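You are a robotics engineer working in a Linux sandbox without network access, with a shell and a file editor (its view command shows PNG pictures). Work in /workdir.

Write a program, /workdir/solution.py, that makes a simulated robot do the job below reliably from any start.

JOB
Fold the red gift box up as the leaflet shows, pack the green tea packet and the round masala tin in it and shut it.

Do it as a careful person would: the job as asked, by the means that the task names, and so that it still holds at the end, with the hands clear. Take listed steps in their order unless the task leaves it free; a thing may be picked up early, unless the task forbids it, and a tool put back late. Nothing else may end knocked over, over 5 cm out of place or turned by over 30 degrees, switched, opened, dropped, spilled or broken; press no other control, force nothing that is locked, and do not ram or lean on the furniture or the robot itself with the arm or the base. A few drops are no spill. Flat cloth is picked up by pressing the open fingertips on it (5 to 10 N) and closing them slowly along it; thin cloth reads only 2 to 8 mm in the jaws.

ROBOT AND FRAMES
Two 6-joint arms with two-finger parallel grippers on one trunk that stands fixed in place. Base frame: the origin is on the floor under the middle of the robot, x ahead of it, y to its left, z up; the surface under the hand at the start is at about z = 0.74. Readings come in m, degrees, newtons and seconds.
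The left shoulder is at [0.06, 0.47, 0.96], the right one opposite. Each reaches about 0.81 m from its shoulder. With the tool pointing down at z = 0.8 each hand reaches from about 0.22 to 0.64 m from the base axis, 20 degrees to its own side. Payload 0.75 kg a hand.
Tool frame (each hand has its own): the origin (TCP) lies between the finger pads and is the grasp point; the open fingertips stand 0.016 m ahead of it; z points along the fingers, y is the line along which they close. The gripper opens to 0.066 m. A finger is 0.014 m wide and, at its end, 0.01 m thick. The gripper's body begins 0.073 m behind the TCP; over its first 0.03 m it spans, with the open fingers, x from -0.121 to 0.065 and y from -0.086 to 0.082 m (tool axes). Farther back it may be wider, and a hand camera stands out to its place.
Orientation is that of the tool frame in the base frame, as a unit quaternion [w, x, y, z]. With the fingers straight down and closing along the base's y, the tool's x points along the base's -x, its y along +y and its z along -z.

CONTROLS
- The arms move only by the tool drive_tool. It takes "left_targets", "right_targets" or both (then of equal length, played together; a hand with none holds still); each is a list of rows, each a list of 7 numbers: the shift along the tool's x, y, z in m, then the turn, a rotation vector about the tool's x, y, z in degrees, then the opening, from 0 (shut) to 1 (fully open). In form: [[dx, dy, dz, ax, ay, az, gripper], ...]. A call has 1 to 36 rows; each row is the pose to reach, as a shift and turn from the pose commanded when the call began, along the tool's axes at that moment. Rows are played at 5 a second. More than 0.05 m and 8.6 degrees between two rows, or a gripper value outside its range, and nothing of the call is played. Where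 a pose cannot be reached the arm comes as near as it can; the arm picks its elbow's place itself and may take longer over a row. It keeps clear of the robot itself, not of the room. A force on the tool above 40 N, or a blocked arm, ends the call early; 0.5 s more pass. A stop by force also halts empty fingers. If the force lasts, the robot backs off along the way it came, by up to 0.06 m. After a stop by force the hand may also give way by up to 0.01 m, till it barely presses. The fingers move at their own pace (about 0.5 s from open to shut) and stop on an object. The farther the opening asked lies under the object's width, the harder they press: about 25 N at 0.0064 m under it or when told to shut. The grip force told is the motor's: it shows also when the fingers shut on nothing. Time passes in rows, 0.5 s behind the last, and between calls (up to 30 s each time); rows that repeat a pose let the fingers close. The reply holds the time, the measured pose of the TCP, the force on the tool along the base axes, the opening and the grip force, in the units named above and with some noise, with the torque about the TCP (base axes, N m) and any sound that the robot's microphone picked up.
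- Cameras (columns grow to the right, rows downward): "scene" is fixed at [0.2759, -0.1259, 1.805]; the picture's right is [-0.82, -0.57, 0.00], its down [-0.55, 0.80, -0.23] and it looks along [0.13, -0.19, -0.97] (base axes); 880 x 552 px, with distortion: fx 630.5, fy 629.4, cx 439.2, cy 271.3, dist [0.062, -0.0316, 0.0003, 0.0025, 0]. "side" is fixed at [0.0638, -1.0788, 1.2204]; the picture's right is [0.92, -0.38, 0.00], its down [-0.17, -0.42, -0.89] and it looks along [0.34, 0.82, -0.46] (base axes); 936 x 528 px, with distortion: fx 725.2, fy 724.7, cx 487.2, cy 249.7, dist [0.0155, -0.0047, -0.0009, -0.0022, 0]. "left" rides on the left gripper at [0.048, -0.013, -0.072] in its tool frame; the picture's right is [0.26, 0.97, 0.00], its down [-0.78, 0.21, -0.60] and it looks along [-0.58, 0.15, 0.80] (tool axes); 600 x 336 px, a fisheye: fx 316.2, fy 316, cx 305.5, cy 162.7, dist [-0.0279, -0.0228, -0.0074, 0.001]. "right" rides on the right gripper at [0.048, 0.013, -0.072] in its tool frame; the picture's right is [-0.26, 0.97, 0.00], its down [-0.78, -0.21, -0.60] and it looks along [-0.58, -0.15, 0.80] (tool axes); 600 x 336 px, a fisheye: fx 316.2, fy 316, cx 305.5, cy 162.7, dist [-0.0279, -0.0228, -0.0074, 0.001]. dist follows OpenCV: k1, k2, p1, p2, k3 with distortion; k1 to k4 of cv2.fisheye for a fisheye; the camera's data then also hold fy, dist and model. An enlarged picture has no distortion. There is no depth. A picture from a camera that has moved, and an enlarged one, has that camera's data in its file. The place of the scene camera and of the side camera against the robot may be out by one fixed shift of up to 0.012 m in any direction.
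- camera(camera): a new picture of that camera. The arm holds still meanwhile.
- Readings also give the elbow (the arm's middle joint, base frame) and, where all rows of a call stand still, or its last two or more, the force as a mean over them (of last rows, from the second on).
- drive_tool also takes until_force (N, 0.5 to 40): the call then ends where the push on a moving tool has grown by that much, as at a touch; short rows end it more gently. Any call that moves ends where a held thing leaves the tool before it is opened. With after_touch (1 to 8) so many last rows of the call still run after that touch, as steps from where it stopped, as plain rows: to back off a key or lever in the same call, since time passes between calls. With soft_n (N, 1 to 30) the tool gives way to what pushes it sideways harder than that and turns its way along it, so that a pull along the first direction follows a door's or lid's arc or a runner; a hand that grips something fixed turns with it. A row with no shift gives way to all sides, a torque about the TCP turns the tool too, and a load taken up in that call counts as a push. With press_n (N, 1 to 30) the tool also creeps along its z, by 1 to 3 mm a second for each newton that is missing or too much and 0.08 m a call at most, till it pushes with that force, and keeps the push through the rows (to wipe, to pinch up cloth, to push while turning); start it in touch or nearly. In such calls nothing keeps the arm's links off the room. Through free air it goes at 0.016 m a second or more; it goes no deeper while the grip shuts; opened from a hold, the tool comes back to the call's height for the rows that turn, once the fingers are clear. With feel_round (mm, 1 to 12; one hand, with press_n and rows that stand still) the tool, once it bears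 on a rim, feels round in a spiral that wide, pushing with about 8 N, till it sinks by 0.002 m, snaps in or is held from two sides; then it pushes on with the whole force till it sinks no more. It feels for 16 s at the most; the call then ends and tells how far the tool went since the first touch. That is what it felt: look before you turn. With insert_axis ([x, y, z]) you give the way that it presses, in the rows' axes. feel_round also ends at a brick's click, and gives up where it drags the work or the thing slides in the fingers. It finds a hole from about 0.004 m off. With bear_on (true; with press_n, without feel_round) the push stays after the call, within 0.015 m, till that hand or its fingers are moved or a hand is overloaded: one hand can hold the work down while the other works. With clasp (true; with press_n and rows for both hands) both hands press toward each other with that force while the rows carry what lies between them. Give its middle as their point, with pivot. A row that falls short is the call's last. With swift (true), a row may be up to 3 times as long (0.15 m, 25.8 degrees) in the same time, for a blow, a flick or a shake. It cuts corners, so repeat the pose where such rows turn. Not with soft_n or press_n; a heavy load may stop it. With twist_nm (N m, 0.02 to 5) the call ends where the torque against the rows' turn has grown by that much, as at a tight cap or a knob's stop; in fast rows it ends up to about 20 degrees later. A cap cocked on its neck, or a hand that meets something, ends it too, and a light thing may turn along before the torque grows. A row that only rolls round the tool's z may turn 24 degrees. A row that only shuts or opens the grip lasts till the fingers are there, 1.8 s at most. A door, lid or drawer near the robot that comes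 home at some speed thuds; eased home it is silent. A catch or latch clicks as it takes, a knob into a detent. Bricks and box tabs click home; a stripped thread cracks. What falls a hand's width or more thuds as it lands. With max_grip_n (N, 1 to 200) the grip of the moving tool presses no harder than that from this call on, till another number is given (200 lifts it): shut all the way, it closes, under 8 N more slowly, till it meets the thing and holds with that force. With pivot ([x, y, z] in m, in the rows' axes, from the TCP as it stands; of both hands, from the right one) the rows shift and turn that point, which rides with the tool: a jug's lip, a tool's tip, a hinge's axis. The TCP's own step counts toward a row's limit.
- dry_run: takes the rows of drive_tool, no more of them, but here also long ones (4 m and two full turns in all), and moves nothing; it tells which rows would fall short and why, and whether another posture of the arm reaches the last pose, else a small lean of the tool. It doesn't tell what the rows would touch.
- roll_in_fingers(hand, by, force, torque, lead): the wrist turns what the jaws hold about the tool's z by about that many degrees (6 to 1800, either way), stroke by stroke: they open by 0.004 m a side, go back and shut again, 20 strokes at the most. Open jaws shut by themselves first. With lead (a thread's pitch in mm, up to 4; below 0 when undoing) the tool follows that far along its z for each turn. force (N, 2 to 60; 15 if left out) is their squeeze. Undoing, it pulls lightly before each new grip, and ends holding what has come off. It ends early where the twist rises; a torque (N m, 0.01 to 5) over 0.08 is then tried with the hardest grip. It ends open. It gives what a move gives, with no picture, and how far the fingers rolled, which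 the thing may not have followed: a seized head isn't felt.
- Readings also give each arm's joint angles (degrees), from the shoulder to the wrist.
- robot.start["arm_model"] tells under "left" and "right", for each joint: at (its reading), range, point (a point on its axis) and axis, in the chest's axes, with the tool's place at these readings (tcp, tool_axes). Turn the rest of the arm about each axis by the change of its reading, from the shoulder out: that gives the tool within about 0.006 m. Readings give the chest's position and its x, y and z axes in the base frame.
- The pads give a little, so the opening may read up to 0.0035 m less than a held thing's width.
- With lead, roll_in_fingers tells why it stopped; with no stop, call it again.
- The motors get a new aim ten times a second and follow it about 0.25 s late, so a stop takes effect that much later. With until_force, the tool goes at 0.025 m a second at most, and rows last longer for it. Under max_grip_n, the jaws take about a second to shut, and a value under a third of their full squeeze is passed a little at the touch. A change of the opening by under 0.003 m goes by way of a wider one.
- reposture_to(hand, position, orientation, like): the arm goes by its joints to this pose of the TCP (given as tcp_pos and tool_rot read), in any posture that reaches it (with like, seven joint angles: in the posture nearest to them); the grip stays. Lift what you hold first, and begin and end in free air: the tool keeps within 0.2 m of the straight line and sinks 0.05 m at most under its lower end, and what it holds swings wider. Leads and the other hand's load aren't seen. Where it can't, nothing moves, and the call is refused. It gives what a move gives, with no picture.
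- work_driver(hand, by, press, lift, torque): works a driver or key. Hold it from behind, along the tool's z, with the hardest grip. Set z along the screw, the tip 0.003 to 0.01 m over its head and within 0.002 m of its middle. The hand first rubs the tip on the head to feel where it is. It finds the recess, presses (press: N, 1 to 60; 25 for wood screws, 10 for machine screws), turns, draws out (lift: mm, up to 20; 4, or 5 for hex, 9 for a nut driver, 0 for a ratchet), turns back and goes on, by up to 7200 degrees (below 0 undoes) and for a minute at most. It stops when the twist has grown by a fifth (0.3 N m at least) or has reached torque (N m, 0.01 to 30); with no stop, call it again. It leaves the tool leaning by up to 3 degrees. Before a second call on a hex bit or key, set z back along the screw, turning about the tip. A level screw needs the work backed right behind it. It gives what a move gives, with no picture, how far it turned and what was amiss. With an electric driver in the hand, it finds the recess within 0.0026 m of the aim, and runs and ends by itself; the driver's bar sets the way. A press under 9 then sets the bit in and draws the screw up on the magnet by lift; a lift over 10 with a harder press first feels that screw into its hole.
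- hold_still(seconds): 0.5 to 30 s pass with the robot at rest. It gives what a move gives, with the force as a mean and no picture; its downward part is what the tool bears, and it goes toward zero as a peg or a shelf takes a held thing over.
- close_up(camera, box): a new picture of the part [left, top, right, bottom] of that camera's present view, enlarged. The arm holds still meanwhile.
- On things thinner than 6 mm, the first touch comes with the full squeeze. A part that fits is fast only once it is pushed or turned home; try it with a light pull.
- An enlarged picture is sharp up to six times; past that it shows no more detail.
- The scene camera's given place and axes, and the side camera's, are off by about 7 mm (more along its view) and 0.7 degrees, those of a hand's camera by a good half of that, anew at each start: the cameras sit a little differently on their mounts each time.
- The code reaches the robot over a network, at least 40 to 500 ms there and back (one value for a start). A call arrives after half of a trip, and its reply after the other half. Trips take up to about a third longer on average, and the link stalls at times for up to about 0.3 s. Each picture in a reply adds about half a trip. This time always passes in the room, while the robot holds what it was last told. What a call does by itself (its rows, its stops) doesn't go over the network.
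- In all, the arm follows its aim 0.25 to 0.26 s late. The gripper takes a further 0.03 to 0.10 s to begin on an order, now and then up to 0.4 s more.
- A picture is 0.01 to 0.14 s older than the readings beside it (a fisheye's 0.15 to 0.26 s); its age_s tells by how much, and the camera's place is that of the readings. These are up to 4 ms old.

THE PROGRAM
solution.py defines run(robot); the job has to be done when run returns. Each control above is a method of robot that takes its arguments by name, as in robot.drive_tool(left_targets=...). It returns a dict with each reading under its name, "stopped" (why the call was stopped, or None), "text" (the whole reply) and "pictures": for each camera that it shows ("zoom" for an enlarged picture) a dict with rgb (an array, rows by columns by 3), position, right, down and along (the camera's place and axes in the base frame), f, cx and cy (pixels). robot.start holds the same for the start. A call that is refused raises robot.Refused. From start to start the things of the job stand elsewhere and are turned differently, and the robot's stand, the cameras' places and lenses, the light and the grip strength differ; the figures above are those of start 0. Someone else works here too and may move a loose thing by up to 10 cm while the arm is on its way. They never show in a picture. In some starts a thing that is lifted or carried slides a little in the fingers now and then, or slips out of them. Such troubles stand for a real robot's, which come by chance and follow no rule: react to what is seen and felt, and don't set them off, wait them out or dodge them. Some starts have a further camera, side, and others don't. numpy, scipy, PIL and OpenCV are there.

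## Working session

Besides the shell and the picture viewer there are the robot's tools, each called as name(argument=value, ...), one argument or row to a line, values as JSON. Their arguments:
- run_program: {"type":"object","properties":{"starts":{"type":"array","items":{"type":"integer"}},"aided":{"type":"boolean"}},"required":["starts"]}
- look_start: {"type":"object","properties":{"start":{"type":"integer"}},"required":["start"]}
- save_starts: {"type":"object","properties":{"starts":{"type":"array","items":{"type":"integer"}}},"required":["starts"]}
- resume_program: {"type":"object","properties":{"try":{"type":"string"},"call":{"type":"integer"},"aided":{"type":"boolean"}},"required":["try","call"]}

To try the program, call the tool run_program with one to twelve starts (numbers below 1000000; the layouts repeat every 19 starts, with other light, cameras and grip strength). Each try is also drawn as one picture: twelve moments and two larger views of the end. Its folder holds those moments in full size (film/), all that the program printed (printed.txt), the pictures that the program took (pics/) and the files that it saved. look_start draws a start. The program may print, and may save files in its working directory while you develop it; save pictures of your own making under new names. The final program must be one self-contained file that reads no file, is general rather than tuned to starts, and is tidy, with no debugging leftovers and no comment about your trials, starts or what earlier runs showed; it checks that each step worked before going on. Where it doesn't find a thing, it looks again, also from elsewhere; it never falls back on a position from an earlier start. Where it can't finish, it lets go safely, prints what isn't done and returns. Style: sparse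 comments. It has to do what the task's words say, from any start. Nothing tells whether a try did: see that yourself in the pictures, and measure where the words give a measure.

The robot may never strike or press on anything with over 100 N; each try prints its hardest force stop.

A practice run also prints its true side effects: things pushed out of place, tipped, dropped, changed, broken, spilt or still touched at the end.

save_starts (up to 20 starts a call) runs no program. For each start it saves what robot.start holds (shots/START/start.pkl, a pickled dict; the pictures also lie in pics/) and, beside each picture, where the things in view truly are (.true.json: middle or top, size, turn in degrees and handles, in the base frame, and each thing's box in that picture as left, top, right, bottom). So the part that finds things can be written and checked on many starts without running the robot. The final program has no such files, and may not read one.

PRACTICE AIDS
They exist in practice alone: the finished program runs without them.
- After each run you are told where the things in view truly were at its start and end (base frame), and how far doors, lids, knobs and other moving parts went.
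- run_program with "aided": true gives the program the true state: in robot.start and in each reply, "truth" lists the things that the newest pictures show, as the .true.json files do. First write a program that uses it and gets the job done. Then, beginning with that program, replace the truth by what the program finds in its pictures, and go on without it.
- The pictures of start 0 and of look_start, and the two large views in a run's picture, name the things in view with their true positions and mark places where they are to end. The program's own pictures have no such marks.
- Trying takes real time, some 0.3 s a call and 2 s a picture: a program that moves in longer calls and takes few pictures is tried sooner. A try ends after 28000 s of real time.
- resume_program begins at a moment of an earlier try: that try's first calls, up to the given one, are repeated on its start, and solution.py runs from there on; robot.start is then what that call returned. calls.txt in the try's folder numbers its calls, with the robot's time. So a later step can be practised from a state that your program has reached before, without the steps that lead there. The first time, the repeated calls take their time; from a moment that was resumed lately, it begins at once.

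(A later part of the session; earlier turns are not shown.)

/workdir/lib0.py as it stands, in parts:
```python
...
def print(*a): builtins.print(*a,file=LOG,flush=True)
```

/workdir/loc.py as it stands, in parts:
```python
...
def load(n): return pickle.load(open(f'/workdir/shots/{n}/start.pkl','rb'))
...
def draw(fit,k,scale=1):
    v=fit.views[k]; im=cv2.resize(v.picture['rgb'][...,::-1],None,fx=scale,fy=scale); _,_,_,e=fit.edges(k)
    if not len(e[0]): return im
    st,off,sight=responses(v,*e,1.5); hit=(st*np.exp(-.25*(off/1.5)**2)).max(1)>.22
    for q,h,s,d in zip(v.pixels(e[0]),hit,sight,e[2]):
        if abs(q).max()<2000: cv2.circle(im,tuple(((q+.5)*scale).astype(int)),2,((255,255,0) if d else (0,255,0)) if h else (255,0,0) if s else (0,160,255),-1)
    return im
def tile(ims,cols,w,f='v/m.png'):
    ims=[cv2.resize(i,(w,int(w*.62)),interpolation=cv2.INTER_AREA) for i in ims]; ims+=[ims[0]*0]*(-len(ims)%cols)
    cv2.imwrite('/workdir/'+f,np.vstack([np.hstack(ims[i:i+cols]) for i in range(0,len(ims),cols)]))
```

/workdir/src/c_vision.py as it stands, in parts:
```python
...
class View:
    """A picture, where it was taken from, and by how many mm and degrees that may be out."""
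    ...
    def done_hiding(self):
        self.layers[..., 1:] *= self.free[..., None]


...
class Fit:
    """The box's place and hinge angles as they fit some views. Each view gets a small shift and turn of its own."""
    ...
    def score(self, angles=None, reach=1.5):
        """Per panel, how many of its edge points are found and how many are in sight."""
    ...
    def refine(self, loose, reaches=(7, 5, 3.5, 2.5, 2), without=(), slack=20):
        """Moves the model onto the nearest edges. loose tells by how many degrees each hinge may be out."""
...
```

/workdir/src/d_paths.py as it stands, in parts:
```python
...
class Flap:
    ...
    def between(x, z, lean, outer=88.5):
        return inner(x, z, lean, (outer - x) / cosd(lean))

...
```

```bash
cd /workdir && awk '($1>=384 && $1<=400)||($1>=490 && $1<=562)||($1>=700 && $1<=736)' runs/078_start10/trace.txt | grep -v " \. 0 " | sed 's/f8[0-9] //; s/fe+[0-9]* //; s/be+82 //' | cut -c1-130; cat loc.py | cut -c1-220
```

```text
385 634 r 1 F -2 1 1 w0.0/22 be+4 i+26 fe--4 [0.374, -0.135] -105.0 
386 635 r 1 F 0 -1 -4 w0.0/23 be+4 i+26 fe--4 [0.374, -0.135] -105.0 
387 636 r 1 F 2 -1 2 w0.0/22 be+4 i+26 fe--4 [0.374, -0.135] -105.0 
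388 637 r 1 F -3 0 1 w0.0/22 be+4 i+26 fe--4 [0.374, -0.135] -105.0 
389 638 r 4 F -2 -2 4 w0.0/23 be+4 i+26 fe--4 [0.374, -0.135] -105.0 
390 642 r 18 F -3 -2 4 w0.0/22 b84 fe+-4 be+141 fe--4 [0.374, -0.135] -105.0 
392 650 r 11 F 1 1 -6 w0.0/23 fe+-4 i+20 fe--4 [0.374, -0.135] -105.0 
393 653 r 2 F -2 0 4 w0.0/23 fe+-4 i+20 fe--4 [0.374, -0.135] -105.0 
394 654 r 3 F 2 0 -4 w24.0/0 fe+-4 i+20 fe--4 [0.374, -0.135] -105.0 
395 656 r 5 F 3 1 -3 w24.0/0 b81 fe+-4 i+20 fe--4 [0.374, -0.135] -105.0 
396 658 l 7 F 7 -6 -4 w65.9/0 fe+-4 i+20 fe--4 [0.374, -0.135] -105.0 
397 662 l 17 F 5 -2 1 w65.9/0 b81 fe+-4 i+20 [0.374, -0.135] -105.0 
398 664 l 7 F 4 -1 2 w65.9/0 b81 fe+-4 i+20 [0.374, -0.135] -105.0 
399 671 r 29 F 0 0 3 w24.0/0 b81 fe+-4 fe--4 [0.374, -0.135] -105.0 
493 824 r 1 F 1 0 -1 w0.0/21 i+20 i-27 [0.391, -0.137] 82.0 
494 826 r 4 F -2 -1 3 w0.0/21 i+20 i-27 [0.391, -0.137] 82.0 
495 830 r 18 F -1 -4 14 w0.0/20 b84 i+20 fe--4 be-135 i-87 [0.392, -0.136] 83.0 
497 838 r 11 F -1 1 -4 w0.0/20 i+20 fe--4 be-79 i-40 [0.392, -0.136] 83.0 
498 841 r 8 F 1 0 -4 w0.0/20 b79 i+20 fe--4 i-40 [0.392, -0.136] 83.0 
503 853 r 3 F 1 0 3 w29.9/0 i+20 fe--4 be-79 i-40 [0.392, -0.136] 83.0 
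507 855 r 1 F 3 2 0 w29.9/0 i+20 fe--4 be-79 i-40 [0.392, -0.136] 83.0 
508 856 r 1 F 5 4 -3 w29.9/0 i+20 fe--4 be-79 i-40 [0.392, -0.136] 83.0 
509 857 r 1 F 4 3 -3 w29.9/0 i+20 fe--4 be-79 i-40 [0.392, -0.136] 83.0 
510 857 r 1 F 4 5 -3 w29.9/0 i+20 fe--4 be-79 i-40 [0.392, -0.136] 83.0 
511 858 r 3 F 0 0 3 w29.9/0 i+20 fe--4 be-79 i-40 [0.392, -0.136] 83.0 
512 864 r 23 F -6 -5 2 w1.1/30 i+20 fe-94 be-79 i-40 [0.392, -0.136] 83.0 
513 867 r 11 F -7 -3 1 w1.1/29 b79 i+20 fe-151 be-79 [0.392, -0.137] 83.0 
515 878 r 21 F 0 0 -4 w24.0/0 i+20 fe-88 be-79 [0.392, -0.136] 83.0 
516 882 r 15 F -8 -3 1 w24.0/0 b79 i+20 fe-88 be-79 [0.392, -0.136] 83.0 
517 883 r 3 F -10 -4 0 w24.0/0 b79 i+20 fe-88 be-79 i-40 [0.392, -0.136] 83.0 
521 892 r 16 F 5 3 -4 w0.0/23 i+20 fe-88 be-79 i-40 [0.392, -0.137] 83.0 
522 893 r 3 F 5 2 -3 w0.0/23 i+20 fe-88 be-79 i-40 [0.392, -0.137] 83.0 
526 896 r 1 F -3 -1 1 w0.0/22 i+20 fe-88 be-79 i-40 [0.392, -0.137] 83.0 
527 897 r 1 F 0 0 3 w0.0/23 i+20 fe-88 be-79 i-40 [0.392, -0.137] 83.0 
528 897 r 1 F -4 -2 1 w0.0/23 i+20 fe-88 be-79 i-40 [0.392, -0.137] 83.0 
529 898 r 1 F 4 2 -2 w0.0/23 i+20 fe-88 be-79 i-40 [0.392, -0.137] 83.0 
530 899 r 3 F 1 -1 2 w0.0/23 i+20 fe-88 be-79 i-40 [0.392, -0.137] 83.0 
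531 900 r 1 F -2 0 -4 w0.0/23 i+20 fe-88 be-79 i-40 [0.392, -0.137] 83.0 
532 901 r 1 F 4 2 -3 w0.0/23 i+20 fe-88 be-79 i-40 [0.392, -0.137] 83.0 
533 909 r 36 F -5 -4 1 w0.0/23 i+20 fe-88 be-79 i-45 [0.392, -0.137] 83.0 
534 910 r 1 F -5 -5 1 w0.0/23 i+20 fe-88 be-79 i-45 [0.392, -0.137] 83.0 
536 915 r 14 F -4 -1 5 w0.0/22 i+20 fe-88 be-79 r--3 i-26 [0.392, -0.137] 83.0 
537 923 r 33 F -5 -3 1 w0.0/23 i+20 fe-88 be-79 i-39 [0.392, -0.137] 83.0 
538 925 r 9 F 1 1 1 w65.3/0 i+20 fe-88 be-79 i-39 [0.392, -0.137] 83.0 
539 930 r 17 F -6 -3 0 w65.3/0 b79 i+20 fe-88 be-79 i-39 [0.392, -0.137] 83.0 
540 932 r 9 F -8 -4 -1 w65.3/0 b79 i+20 fe-88 be-79 i-39 [0.392, -0.137] 83.0 
544 949 r 16 F 6 2 -2 w65.3/0 i+20 fe-88 be-79 i-39 [0.392, -0.137] 83.0 
545 951 r 8 F 5 2 -3 w65.3/0 i+20 fe-88 be-79 i-39 [0.392, -0.137] 83.0 
549 954 r 1 F -4 -2 1 w65.3/0 i+20 fe-88 be-79 i-39 [0.392, -0.137] 83.0 
550 961 r 33 F 4 4 -3 w18.6/0 i+20 fe-89 be-79 i-39 [0.392, -0.137] 83.0 
551 964 r 8 F 2 1 1 w1.3/29 i+20 fe-89 be-79 i-39 [0.392, -0.137] 83.0 
552 967 r 11 F 0 0 2 w0.0/23 i+20 fe-88 be-79 i-39 [0.392, -0.137] 83.0 
553 967 r 1 F 5 5 -2 w0.0/23 i+20 fe-88 be-79 i-39 [0.392, -0.137] 83.0 
554 968 r 1 F 3 1 -4 w0.0/23 i+20 fe-88 be-79 i-39 [0.392, -0.137] 83.0 
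555 969 r 1 F -5 -4 1 w0.0/23 i+20 fe-88 be-79 [0.392, -0.137] 83.0 
556 972 r 12 F 0 1 2 w0.0/23 i+20 fe-88 be-77 i-39 [0.392, -0.137] 83.0 
557 974 r 5 F 0 1 -4 w0.0/22 i+20 fe-88 be-76 [0.392, -0.137] 83.0 
558 978 r 15 F -7 -4 -1 w0.0/23 b79 i+20 fe-88 be-76 [0.392, -0.137] 83.0 
559 979 r 4 F -9 -4 0 w0.0/23 b79 i+20 fe-88 be-76 [0.392, -0.137] 83.0 
702 1312 r 1 F -5 -1 2 w0.0/23 b79 i+20 fe-81 i-25 [0.403, -0.134] 88.0 
703 1313 r 3 F 2 0 1 w0.0/23 b79 i+20 fe-81 i-25 [0.403, -0.134] 88.0 
704 1314 r 1 F -6 -2 2 w0.0/23 b79 i+20 fe-81 i-25 [0.403, -0.134] 88.0 
705 1315 r 1 F -1 0 -4 w0.0/23 b79 i+20 fe-81 i-25 [0.403, -0.134] 88.0 
706 1315 r 1 F 6 1 -3 w0.0/23 b79 i+20 fe-81 i-25 [0.403, -0.134] 88.0 
707 1323 r 36 F -5 -5 0 w0.0/23 o+3 i+20 fe-81 be-76 o-49 r-9 i-73 [0.404, -0.133] 88.0 tilt3
709 1329 r 14 F -1 -18 6 w0.0/23 i+20 fe-81 be-77 r--5 i-15 [0.411, -0.127] 92.0 
710 1336 r 33 F -4 -5 1 w0.0/22 i+20 fe-81 be-75 o-8 r--2 i-25 [0.412, -0.127] 92.0 
711 1339 r 9 F 2 1 2 w66.1/0 i+20 fe-81 be-75 o-8 r--2 i-25 [0.412, -0.127] 92.0 
712 1344 r 18 F -7 -3 0 w66.1/0 b76 i+20 fe-81 be-75 i-25 [0.412, -0.127] 91.0 
713 1346 r 8 F -9 -5 0 w66.1/0 b76 i+20 fe-81 r--2 i-25 [0.412, -0.128] 91.0 
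717 1359 r 15 F 6 4 -3 w0.0/20 b76 i+21 fe-81 o-8 r--2 i-25 [0.412, -0.128] 91.0 
718 1361 r 8 F 6 2 -3 w0.0/20 b76 i+21 fe-81 o-8 r--2 i-25 [0.412, -0.128] 91.0 
722 1364 r 1 F -6 -2 1 w0.0/20 b76 i+21 fe-81 o-8 r--2 i-25 [0.412, -0.128] 91.0 
723 1365 r 3 F 1 0 2 w0.0/21 b76 i+21 fe-81 o-8 r--2 i-25 [0.412, -0.128] 91.0 
724 1366 r 1 F 0 0 2 w0.0/21 b76 i+21 fe-81 o-8 r--2 i-25 [0.412, -0.128] 91.0 
725 1366 r 1 F 6 2 -4 w0.0/20 b76 i+21 fe-81 o-8 r--2 i-25 [0.412, -0.128] 91.0 
726 1367 r 1 F -1 0 -2 w0.0/22 b76 i+21 fe-81 o-8 r--2 i-25 [0.412, -0.128] 91.0 
727 1375 r 36 F -5 -5 0 w0.0/21 o+3 i+21 fe-82 be-79 o-58 r-7 i-65 [0.412, -0.128] 92.0 tilt3
729 1381 r 14 F -5 -1 4 w0.0/20 i+21 fe-82 be-79 o-29 i-36 [0.412, -0.129] 92.0 
730 1388 r 33 F -3 -6 1 w0.0/20 f78 o+2 i+21 fe-107 be-103 o-94 i-36 [0.41, -0.129] 91.0 tilt2
731 1391 r 9 F 1 1 4 w66.0/0 i+21 fe-88 be-81 o-65 i-37 [0.41, -0.129] 91.0 
732 1396 r 17 F -8 -3 0 w66.0/0 f78 b74 i+21 fe-88 o-48 i-36 [0.41, -0.129] 91.0 
733 1398 r 8 F -9 -4 0 w66.0/0 f78 b74 i+21 fe-88 o-48 i-36 [0.41, -0.13] 91.0 
import pickle,sys,json,glob,time
for _f in sorted(glob.glob('/workdir/src/[a-y]_*.py')): exec(open(_f).read())
np.set_printoptions(precision=3,suppress=True,linewidth=200)
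def note(*a): pass
def load(n): return pickle.load(open(f'/workdir/shots/{n}/start.pkl','rb'))
def truth(n):
    T={}
    for f in glob.glob(f'/workdir/shots/{n}/pics/*.true.json'):
        j=json.load(open(f))
        for t in (j if isinstance(j,list) else j.get('things',j)): T[t['name']]=t
    return T
def tat(t): return V(*t['centre'][:2],t['yaw'])
def draw(fit,k,scale=1):
    v=fit.views[k]; im=cv2.resize(v.picture['rgb'][...,::-1],None,fx=scale,fy=scale); _,_,_,e=fit.edges(k)
    if not len(e[0]): return im
    st,off,sight=responses(v,*e,1.5); hit=(st*np.exp(-.25*(off/1.5)**2)).max(1)>.22
    for q,h,s,d in zip(v.pixels(e[0]),hit,sight,e[2]):
        if abs(q).max()<2000: cv2.circle(im,tuple(((q+.5)*scale).astype(int)),2,((255,255,0) if d else (0,255,0)) if h else (255,0,0) if s else (0,160,255),-1)
    return im
def tile(ims,cols,w,f='v/m.png'):
    ims=[cv2.resize(i,(w,int(w*.62)),interpolation=cv2.INTER_AREA) for i in ims]; ims+=[ims[0]*0]*(-len(ims)%cols)
    cv2.imwrite('/workdir/'+f,np.vstack([np.hstack(ims[i:i+cols]) for i in range(0,len(ims),cols)]))
```

```bash
cd /workdir && cat src/c_vision.py | sed -n 1,215p
```

```text
def balance(rgb):
    """The colour that grey things have in this camera."""
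    rgb = cv2.GaussianBlur(rgb.astype(np.float32), (0, 0), 1).reshape(-1, 3) + 3
    neutral = (np.abs(np.log(rgb / rgb[:, 1:2])).max(1) < 0.25) & (rgb[:, 1] > np.percentile(rgb[:, 1], 55))
    return np.median(rgb[neutral], 0) if neutral.sum() > 500 else np.full(3, 160.0)


def given_pose(picture):
    return np.array(picture["position"], float), Rot.from_matrix(np.c_[picture["right"], picture["down"], picture["along"]]).as_matrix()


class View:
    """A picture, where it was taken from, and by how many mm and degrees that may be out."""

    def __init__(self, picture, eye, R, grey, slack):
        self.picture, self.eye, self.R, self.grey, self.slack = picture, eye, R, grey, slack
        self.rgb = (cv2.GaussianBlur(picture["rgb"].astype(np.float32), (0, 0), 0.7) + 3) / grey.astype(np.float32)
        r, g, b = np.moveaxis(self.rgb, 2, 0)
        red = (r > 1.55 * g) & (r * b > 1.45 * g * g) & (r > 0.24)
        clear = (r * b < 1.25 * g * g) & (g > 0.27)
        self.layers = np.dstack([r - g, red, clear]).astype(np.float32)
        self.free = np.ones(r.shape, np.float32)

    def pixels(self, points):
        c = self.picture
        x, y, z = np.moveaxis((points - self.eye) @ self.R, -1, 0)
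        d = c.get("dist")
        if c.get("model") == "fisheye":
            r = np.hypot(x, y) + 1e-12
            t = np.minimum(np.arctan2(r, z), 1.25)
            k = t * (1 + t ** 2 * (d[0] + t ** 2 * (d[1] + t ** 2 * (d[2] + t ** 2 * d[3])))) / r * np.where(t < 1.25, 1, 3)
            a, b = x * k, y * k
        else:
            a, b = x / np.maximum(z, 0.01), y / np.maximum(z, 0.01)
            if d is not None:
                r = np.minimum(a * a + b * b, 1.2)
                k = 1 + r * (d[0] + r * (d[1] + r * d[4]))
                a, b = a * k + 2 * d[2] * a * b + d[3] * (r + 2 * a * a), b * k + d[2] * (r + 2 * b * b) + 2 * d[3] * a * b
        return np.stack([c["cx"] + c["f"] * a, c["cy"] + c.get("fy", c["f"]) * b], -1).astype(np.float32)

    def sample(self, image, points):
        uv = self.pixels(points).reshape(-1, 2)
        rows = np.resize(uv, (len(uv) // 1000 + 1, 1000, 2))
        values = cv2.remap(image, rows, None, cv2.INTER_LINEAR).reshape(-1, *image.shape[2:])
        return values[:len(uv)].reshape(points.shape[:-1] + image.shape[2:])

    def hide(self, points):
        cv2.fillConvexPoly(self.free, cv2.convexHull(np.round(self.pixels(points)).astype(np.int32)), 0)

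    def done_hiding(self):
        self.layers[..., 1:] *= self.free[..., None]


def contour(angles, eye):
    """The edges that a camera at eye sees, in the box's frame: outlines, and cut edges in front of red."""
    placed = unfold(angles).values()
    R, t = np.array([p[0] for p in placed]), np.array([p[1] for p in placed])
    owner = EDGES[:, 4].astype(int)
    P = np.einsum("nij,nj->ni", R[owner], np.insert(EDGES[:, :2], 2, 1, 1)) + t[owner]
    out, normal = np.einsum("nij,nj->ni", R[owner][..., :2], EDGES[:, 2:4]), R[owner][..., 2]
    far = np.linalg.norm(P - eye, axis=1)
    ray = (P - eye) / far[:, None]
    across = np.cross(np.cross(normal, out), ray)
    sine = np.linalg.norm(across, axis=1) + 1e-9
    across /= sine[:, None]
    eyes = np.einsum("kji,kj->ki", R, eye - t)[:, None]

    def first_hit(points):
        d = (points - eye) @ R
        s = (1 - eyes[..., 2]) / np.where(d[..., 2] == 0, 1e-9, d[..., 2])
        u, v = (np.clip((eyes[..., i] + s * d[..., i] + mid) * 2 + 0.5, 0, top).astype(int) for i, mid, top in ((0, 215, 859), (1, 125, 819)))
        return np.where((LABELS[v, u] == np.arange(len(R))[:, None]) & (s > 0), s, np.inf).min(0)

    hit = {s: np.isfinite(first_hit(P + s * across)) for s in (-4, -1.2, 1.2, 4)}
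    facing = (out * ray).sum(1) < 0
    own = np.sign((across * out).sum(1))
    side = (hit[-4] & ~hit[1.2] & ~hit[4]).astype(int) - (hit[4] & ~hit[-1.2] & ~hit[-4])
    half = np.abs((normal * across).sum(1))
    folded = np.isin(LABELS[tuple((((EDGES[:, :2] + 0.9 * EDGES[:, 2:4] + (215, 125)) * 2 + 0.5).astype(int)).T[::-1])], range(len(R)))
    cut = facing & ~folded
    dip = hit[-4] & hit[4] & cut & (half > 0.55) & (P[:, 2] > 12)
    keep = ((side * own > 0) | (side != 0) & (half > 0.9) | dip) & (first_hit(P) > 1 - 4 / far) & (sine > 0.3)
    across = across * np.where(dip, 1, side)[:, None]
    P = P + across * np.where(dip, 0, np.where(cut, -half, half))[:, None]
    return P[keep], across[keep], dip[keep], owner[keep], far[keep]


def responses(view, points, across, dip, far, reach):
    """How much the picture looks like each edge at offsets across it; also the offsets in mm, and which edges are in sight."""
    pixel = far / view.picture["f"]
    per_mm = 2 / np.median(pixel)
    pad, n = int(6 + 2.2 * per_mm), int(reach * per_mm) + 1
    offsets = pixel[:, None] * np.arange(-n - pad, n + pad + 1) / 2
    layers = view.sample(view.layers, points[:, None] + across[:, None] * offsets[..., None] / 1000)

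    def at(layer, shift):
        return layers[:, pad + shift:pad + shift + 2 * n + 1, layer]

    step = (at(0, -2) - at(0, 2)) / (np.abs(at(0, -5)) + 0.08) * at(1, -5) * at(2, pad)
    w = int(3 + per_mm)
    low = np.minimum(at(0, -w), at(0, w))
    ridge = (low - at(0, 0)) / (np.abs(low) + 0.08) * at(1, -w) * at(1, w)
    sight = np.minimum((at(1, -pad) + at(2, -pad))[:, n], (at(1, pad) + at(2, pad))[:, n]) > 0.5
    return np.where(dip[:, None], 1.4 * ridge, step), offsets[:, pad:-pad], sight


class Fit:
    """The box's place and hinge angles as they fit some views. Each view gets a small shift and turn of its own."""

    def __init__(self, views, at, angles):
        self.views, self.at, self.angles = views, np.array(at, float), dict(angles)
        self.drift = np.zeros((len(views), 6))

    def edges(self, k, angles=None, without=()):
        view, (origin, B) = self.views[k], place(self.at)
        origin, B = origin + B @ self.drift[k, :3] / 1000, B @ exp(np.radians(self.drift[k, 3:]))
        edges = contour(angles or self.angles, (view.eye - origin) @ B * 1000)
        keep = ~np.isin(edges[3], [i for i, name in enumerate(NAMES) if set(lineage(name)) & set(without)])
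        P, across, dip, owner, far = (e[keep] for e in edges)
        return P, across, owner, (origin + P @ B.T / 1000, across @ B.T, dip, far)

    def score(self, angles=None, reach=1.5):
        """Per panel, how many of its edge points are found and how many are in sight."""
        found, seen = np.zeros((2, len(NAMES)))
        for k, view in enumerate(self.views):
            _, _, owner, edges = self.edges(k, angles)
            if len(owner):
                strength, offsets, sight = responses(view, *edges, reach)
                hit = (strength * np.exp(-0.25 * (offsets / reach) ** 2)).max(1) > 0.22
                found += np.bincount(owner, hit, len(NAMES))
                seen += np.bincount(owner, hit | sight, len(NAMES))
        return found, seen

    def search(self, span, turn, step, without=()):
        """Tries places on a grid round the present one."""
        line = np.arange(-span, span + 0.1, step) / 1000
        shifts = np.stack(np.meshgrid(line, line, 0), -1).reshape(-1, 1, 3)
        start, best = self.at, -np.inf
        for yaw in np.arange(-turn, turn + 0.1, step / 2.5):
            self.at, total = start + (0, 0, yaw), -np.linalg.norm(shifts[:, 0], axis=1) * 20 - abs(yaw) * 0.02
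            for k, view in enumerate(self.views):
                points, across, dip, _ = self.edges(k, without=without)[3]
                points, gap = points[~dip][::2] + shifts, across[~dip][::2] * 0.0009 * step
                inner, outer = view.sample(view.layers, points - gap), view.sample(view.layers, points + gap + gap * 1.5 / step)
                total += (inner[..., 1] * outer[..., 2] - 0.5 * inner[..., 2] - 0.5 * outer[..., 1]).sum(1)
            if total.max() > best:
                best, found = total.max(), self.at + shifts[total.argmax(), 0]
        self.at = found

    def holds(self, least=60):
        found, seen = (count.sum() for count in self.score())
        return found >= max(least, 0.55 * seen)

    def choose(self, options):
        """Takes the best of several sets of angles."""
        def merit(option):
            found, seen = self.score({**self.angles, **option}, 2.5)
            return 1.6 * found.sum() - 0.6 * seen.sum() - 0.04 * sum(abs(a - self.angles.get(name, 0)) for name, a in option.items())

        self.angles.update(max(options, key=merit))

    def track(self, unsure, span):
        """Finds the place by the panels whose angles are known, then the other angles among their options."""
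        names = {name for options in unsure for name in options[0]}
        self.search(span, span / 2.5, span / 10 + 3, names)
        self.search(span / 10 + 2, span / 25 + 1.5, 3, names)
        self.refine({name: 2 for name in self.angles if name not in names}, without=names)
        for options in sorted(unsure, key=lambda options: len(lineage(next(iter(options[0]))))):
            self.choose(options)
        self.refine({name: 5 if name in names else 2 for name in self.angles})

    def refine(self, loose, reaches=(7, 5, 3.5, 2.5, 2), without=(), slack=20):
        """Moves the model onto the nearest edges. loose tells by how many degrees each hinge may be out."""
        hinges, n = list(loose), 3 + len(loose)
        spread = np.r_[[slack, slack, slack / 2], list(loose.values()), np.concatenate([np.repeat(v.slack, 3) for v in self.views])]
        moved = np.r_[np.zeros(n), self.drift.ravel()]
        for reach in reaches:
            J, error, weight = [np.zeros((0, len(spread)))], [[]], [[]]
            placed = unfold(self.angles)
            for k, view in enumerate(self.views):
                P, across, owner, edges = self.edges(k, without=without)
                if not len(P):
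                    continue
                strength, offsets, _ = responses(view, *edges, reach)
                best = (strength * np.exp(-0.5 * (offsets / reach) ** 2))[:, 1:-1].argmax(1) + 1
                a, b, c = (strength[np.arange(len(P)), best + i] for i in (-1, 0, 1))
                pixel = 2 * (offsets[:, 1] - offsets[:, 0])
                error.append(offsets[np.arange(len(P)), best] + np.clip((c - a) / np.maximum(4 * b - 2 * a - 2 * c, 1e-3), -1, 1) * pixel / 2)
                weight.append((b > 0.22) / (0.8 + pixel ** 2 + 0.15 * reach ** 2))
                rows, moment = np.zeros((len(P), len(spread))), np.radians(np.cross(P, across))
                rows[:, :3] = np.c_[across[:, :2], moment[:, 2]]
                rows[:, n + 6 * k:n + 6 * k + 6] = np.c_[across, moment]
                for j, name in enumerate(hinges):
                    (R, t), (_, at, out, _) = placed[name], PANELS[name]
                    rides = np.array([name in lineage(other) for other in NAMES])[owner]
                    rows[:, 3 + j] = rides * np.radians(np.cross(P - R @ V(*at, 1) - t, across) @ R @ np.cross(V(*out, 0), Z))
                J.append(rows)
            J, error, weight = np.vstack(J), np.concatenate(error), np.concatenate(weight)
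            d = np.zeros(len(spread))
            for width in np.linspace(reach, max(reach / 4, 0.7), 7):
                w = weight / (1 + ((error - J @ d) / width) ** 2) ** 2
                self.doubt = np.linalg.inv(J.T @ (J * w[:, None]) + np.diag(spread ** -2.0))
                d = self.doubt @ (J.T @ (w * error) - moved / spread ** 2)
            moved += d
            self.at = self.at + np.r_[(place(self.at)[1] @ V(*d[:2], 0))[:2] / 1000, d[2]]
            self.angles.update({name: self.angles.get(name, 0) + d[3 + j] for j, name in enumerate(hinges)})
            self.drift = moved[n:].reshape(-1, 6).copy()


def top_view(view, image, low, high, z, step):
    x, y = np.meshgrid(np.arange(low[0], high[0], step), np.arange(low[1], high[1], step))
    points = np.dstack([x, y, np.full(x.shape, z)])
    return view.sample(image, points), points
```

```bash
cd /workdir && ls runs/078_start10/ | tr '\n' ' ' | cut -c1-900; ls runs/078_start10/pics | wc -l; ls runs/078_start10/pics | grep png | tr '\n' ' ' | cut -c1-2500; cat t17.py | cut -c1-250 | head -30; grep -l "look" t*.py
```

```text
calls.txt film film.png log.txt look0041.pkl look0053.pkl look0058.pkl look0069.pkl look0076.pkl look0085.pkl look0089.pkl look0109.pkl look0113.pkl look0132.pkl look0136.pkl look0157.pkl look0161.pkl look0177.pkl look0182.pkl look0195.pkl look0200.pkl look0214.pkl look0219.pkl look0230.pkl look0235.pkl look0249.pkl look0255.pkl look0266.pkl look0271.pkl look0283.pkl look0288.pkl look0307.pkl look0313.pkl look0327.pkl look0335.pkl look0346.pkl look0351.pkl look0367.pkl look0372.pkl look0384.pkl look0402.pkl look0407.pkl look0419.pkl look0431.pkl look0439.pkl look0449.pkl look0454.pkl look0472.pkl look0477.pkl look0492.pkl look0501.pkl look0506.pkl look0520.pkl look0525.pkl look0543.pkl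 look0548.pkl look0562.pkl look0567.pkl look0585.pkl look0590.pkl look0604.pkl look0609.pkl look0628.pkl look0633.pkl look0652.pkl look0657.pkl look0673.pkl look0678.pkl look0696.pkl look0701.pkl look0716.p
318
000_left.png 000_right.png 000_scene.png 000_side.png 007_scene.png 009_scene.png 010_zoom.png 012_scene.png 013_zoom.png 020_left.png 042_scene.png 043_scene.png 048_zoom.png 049_right.png 063_zoom.png 064_right.png 065_scene.png 069_zoom.png 070_right.png 082_zoom.png 083_right.png 084_scene.png 090_zoom.png 091_right.png 101_zoom.png 102_right.png 106_zoom.png 107_right.png 128_zoom.png 130_right.png 133_zoom.png 134_right.png 154_zoom.png 155_right.png 159_zoom.png 160_right.png 182_zoom.png 183_right.png 186_zoom.png 187_right.png 203_zoom.png 204_right.png 205_scene.png 208_zoom.png 209_right.png 222_zoom.png 223_right.png 224_scene.png 227_zoom.png 228_right.png 242_zoom.png 243_right.png 244_scene.png 247_zoom.png 248_right.png 259_zoom.png 260_right.png 264_zoom.png 265_right.png 280_zoom.png 281_right.png 282_scene.png 286_zoom.png 287_right.png 298_zoom.png 299_right.png 300_scene.png 303_zoom.png 304_right.png 316_zoom.png 317_right.png 321_zoom.png 322_right.png 341_zoom.png 342_right.png 347_zoom.png 348_right.png 363_zoom.png 364_right.png 365_scene.png 371_zoom.png 372_right.png 383_zoom.png 384_right.png 388_zoom.png 389_right.png 405_zoom.png 406_right.png 410_zoom.png 411_left.png 422_zoom.png 423_right.png 441_zoom.png 442_right.png 447_zoom.png 448_left.png 459_zoom.png 460_right.png 472_zoom.png 473_right.png 477_scene.png 480_zoom.png 481_right.png 490_zoom.png 491_right.png 495_zoom.png 496_right.png 514_zoom.png 515_right.png 519_zoom.png 520_left.png 535_zoom.png 536_right.png 544_zoom.png 545_right.png 549_zoom.png 550_right.png 564_zoom.png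 565_right.png 569_zoom.png 570_right.png 588_zoom.png 589_right.png 593_zoom.png 594_right.png 608_zoom.png 609_right.png 613_zoom.png 614_right.png 632_zoom.png 633_right.png 637_zoom.png 638_right.png 652_zoom.png 653_right.png 657_zoom.png 658_right.png 677_zoom.png 678_right.png 682_zoom.png 683_right.png 702_zoom.png 703_right.png 707_zoom.png 708_right.png 723_zoom.png 724_right.png 729_zoom.png 730_right.png 747_zoom.png 748_right.png 752_zoom.png 753_right.png 768_zoom.png 769_right.png 773_zoom.png 774_right.png 789_zoom.png 790_right.png 
from loc import *
for n in (11,15):
    s=load(n); T={**truth(n+19),**truth(n)}; arms={h:Arm(s,h) for h in HANDS}; room=Room(arms); room.board=tat(T['grey work board']); at=tat(T['red gift box'])
    room.things={k:tat(T[k]) for k in THINGS}
    if place(room.board)[1][:2,1]@room.board[:2]<0: room.board[2]+=180
    print(n,at,room.board,room.things,room.standing(at[None],{},25))
    teams=[[('right',[f.path() for f in front_flaps()]),('right',[front_wall_path(x,sg,32) for x in (40,-40) for sg in (1,-1)])]]
    for c,st,_ in good_stations(room,at,{},teams,None)[:6]:
        way=at+np.r_[st[:2]-at[:2],turn_between(at[2],st[2])]*np.linspace(0,1,9)[:,None]
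        print(round(c),st,room.standing(way,{},25).round())
        for h in HANDS:
            print('    ',h,[round(room.margin(h,[k],way)[:,0].min()) for k in flat_handles(to_local(way[4],arms[h].shoulder)[0])])
```

```bash
cd /workdir && cat > lk.py <<'E'
from loc import *
def short(n): return n[0] if isinstance(n,str) else ''.join(w[0] for w in n[0].split())+'+-'[n[1]<0]
def unpack(d):
    pic=dict(d['pic']); pic['rgb']=cv2.imdecode(pic['rgb'],1)
    v=View(pic,d['eye'],d['R'],d['grey'],d['slack']); v.free=cv2.imdecode(d['free'],0).astype(np.float32); v.done_hiding(); return v
def get(run,n):
    L=pickle.load(open('/workdir/runs/%s/look%04d.pkl'%(run,n),'rb')); L['v']=[unpack(d) for d in L['views']]; return L
def track(L):
    fit=Fit(L['v'],L['at'],L['angles'])
    if L['mode']=='glance': fit.refine({name:1.5 for name in L['angles']},(10,7,5,3.5,2.5,2),slack=3)
    else:
        lid=L['angles'].get('lid',0); fit.track(L['unsure']+[between('lid',lid-10,lid+10,2)]*bool(L['angles'].get('back',0)>20),35)
    return fit
def show(A): return ' '.join('%s%.0f'%(short(k),a) for k,a in A.items() if abs(a)>1.5)
if __name__=='__main__':
    ims=[]
    for n in map(int,sys.argv[2:]):
        L=get(sys.argv[1],n); fit=track(L); print(n,'est',show(fit.angles),'\n   true',show(L['tangles']),[int(c.sum()) for c in fit.score()])
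        ims+=[draw(fit,k,1.5) for k in range(len(fit.views))]
    tile(ims,2,800)
E
python3 lk.py 078_start10 431 501 736
```

```text
431 est fe--4 f85 fe+3 be+83 b81 r+6 i+18 
   true f85 b81 fe+89 be+82 i+20 fe--4 [342, 370]
501 est fe--4 f83 fe+89 be+82 b80 r+-2 i+19 r-13 i-23 be-93 
   true f84 b79 fe+89 be+82 i+20 fe--4 be-79 i-40 [329, 376]
736 est fe-86 f78 fe+88 be+81 b74 i+20 r-19 i-19 o-46 be-78 
   true f78 b74 fe+88 be+82 i+21 fe-88 be-81 o-48 i-36 [417, 464]
```

View /workdir/v/m.png

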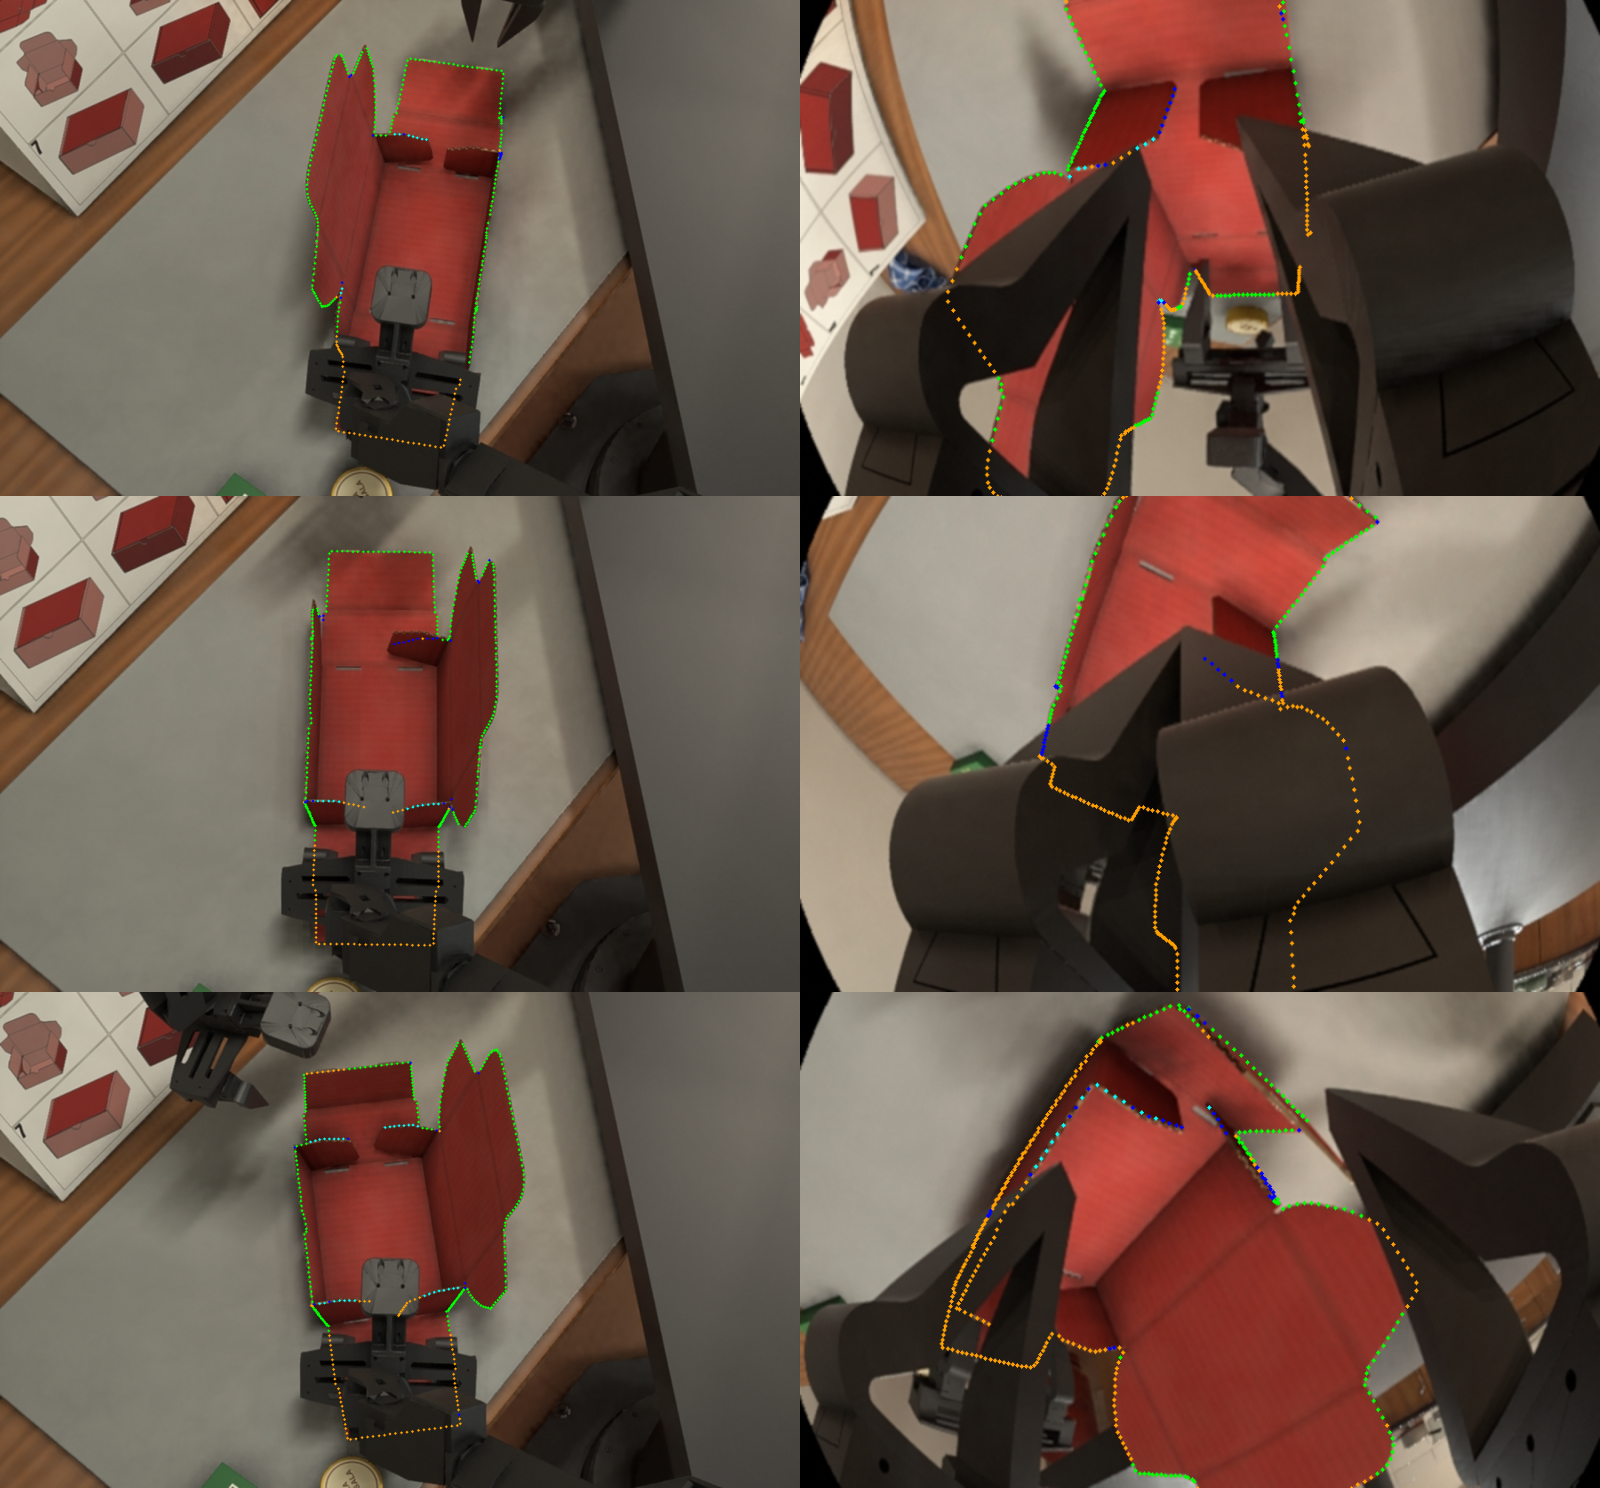

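```bash
cd /workdir; grep -h -o " r[+-]-\?[0-9]* i[+-][0-9]*\| i[+-][0-9]*" runs/07[5-7]*/trace.txt | uniq | tr '\n' ',' | cut -c1-600
```

```text
 r-12 i-20, i-5, r+12 i+20, i+6, r+9 i+25, i+11,
```

```bash
cd /workdir && ls runs | tr '\n' ' '; for r in 044 045 046 047 048 049 050 051 052 053; do echo "== $r"; head -c 1500 runs/${r}*/printed.txt | cut -c1-170 | head -14; done 2>/dev/null | head -120
```

```text
002_start4 003_start14 004_start16 005_start16 006_start16 006_start2 007_start16 008_start16 009_start16 010_start16 011_start16 012_start16 013_start16 014_start16 015_start16 016_start16 017_start16 018_start16 019_start16 020_start16 021_start16 022_start16 023_start16 024_start16 025_start16 026_start16 026_start3 026_start8 027_start16 028_start16 029_start16 030_start16 031_start16 032_start16 033_start16 034_start16 035_start16 036_start16 037_start16 038_start16 039_start16 040_start16 041_start16 042_start16 043_start16 044_start16 045_start16 046_start16 047_start16 048_start16 049_start16 050_start16 051_start16 052_start16 053_start16 054_start16 055_start16 056_start16 057_start16 058_start16 059_start16 060_start16 061_start16 062_start16 063_start16 065_start0 065_start13 065_start16 065_start20 065_start21 065_start24 065_start29 065_start34 065_start4 065_start6 066_start0 066_start10 066_start11 066_start15 066_start16 066_start4 066_start6 066_start7 067_start10 067_start15 067_start7 068_start15 068_start4 069_start10 069_start15 070_start15 071_start11 071_start15 071_start16 071_start4 072_start15 072_start4 073_start10 073_start15 073_start4 074_start10 074_start15 074_start16 074_start4 075_start4 076_start4 077_start10 077_start15 077_start4 078_start10 078_start15 078_start16 078_start4 == 044
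Traceback (most recent call last):
  File "solution.py", line 491, in run
    p1(d,V(s*148.7,0,2),s*X,Y,56.6,d.ang(n)+d.ang('left wall top'),44 if d.ang(n)<4 else 70,N=24 if d.ang(n)<4 else 14,high=.9 if k==0 else .7,hold=2,most=42)
                                   ~~~~~^^^
  File "solution.py", line 368, in ang
    def ang(s,n): return s.T[n]['now']
                         ~~~^^^
KeyError: 'left inner wall'
== 045
Traceback (most recent call last):
  File "solution.py", line 491, in run
    p1(d,V(s*148.7,0,2),s*X,Y,56.6,d.ang(n)+d.ang('left wall top'),44 if d.ang(n)<4 else 70,N=24 if d.ang(n)<4 else 14,high=.9 if k==0 else .7,hold=2,most=42)
    ~~^^^^^^^^^^^^^^^^^^^^^^^^^^^^^^^^^^^^^^^^^^^^^^^^^^^^^^^^^^^^^^^^^^^^^^^^^^^^^^^^^^^^^^^^^^^^^^^^^^^^^^^^^^^^^^^^^^^^^^^^^^^^^^^^^^^^^^^^^^^^^^^^^^^^^^^^
  File "solution.py", line 420, in p1
    travel(d,at(lam,66,0,up=45),h,high=high); go(d,[at(lam,66,0,up=8)],h,step=.02); b.settle(h); d.sh('settled %s'%np.degrees(a.bias).round(2),h)
    ~~~~~~^^^^^^^^^^^^^^^^^^^^^^^^^^^^^^^^^^
  File "solution.py", line 410, in travel
    d.b.play({h:rows},200)
    ~~~~~~~~^^^^^^^^^^^^^^
== 046
== 047
== 048
== 049
== 050
== 051
== 052
Traceback (most recent call last):
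  File "solution.py", line 520, in run
    repin(d,N=16)
    ~~~~~^^^^^^^^
  File "solution.py", line 508, in repin
    def repin(d,h='left',N=14): d.b.move(**{h:[(None,None,None,-N/2*Z),(None,None,None,-N*Z),(None,None,None,-N*Z)]})
                                ~~~~~~~~^^^^^^^^^^^^^^^^^^^^^^^^^^^^^^^^^^^^^^^^^^^^^^^^^^^^^^^^^^^^^^^^^^^^^^^^^^^^^
  File "solution.py", line 184, in move
    return self.play({h: self.arm[h].plan(p, step, turn) for h, p in points.items()}, limit)
           ~~~~~~~~~^^^^^^^^^^^^^^^^^^^^^^^^^^^^^^^^^^^^^^^^^^^^^^^^^^^^^^^^^^^^^^^^^^^^^^^^
== 053
```

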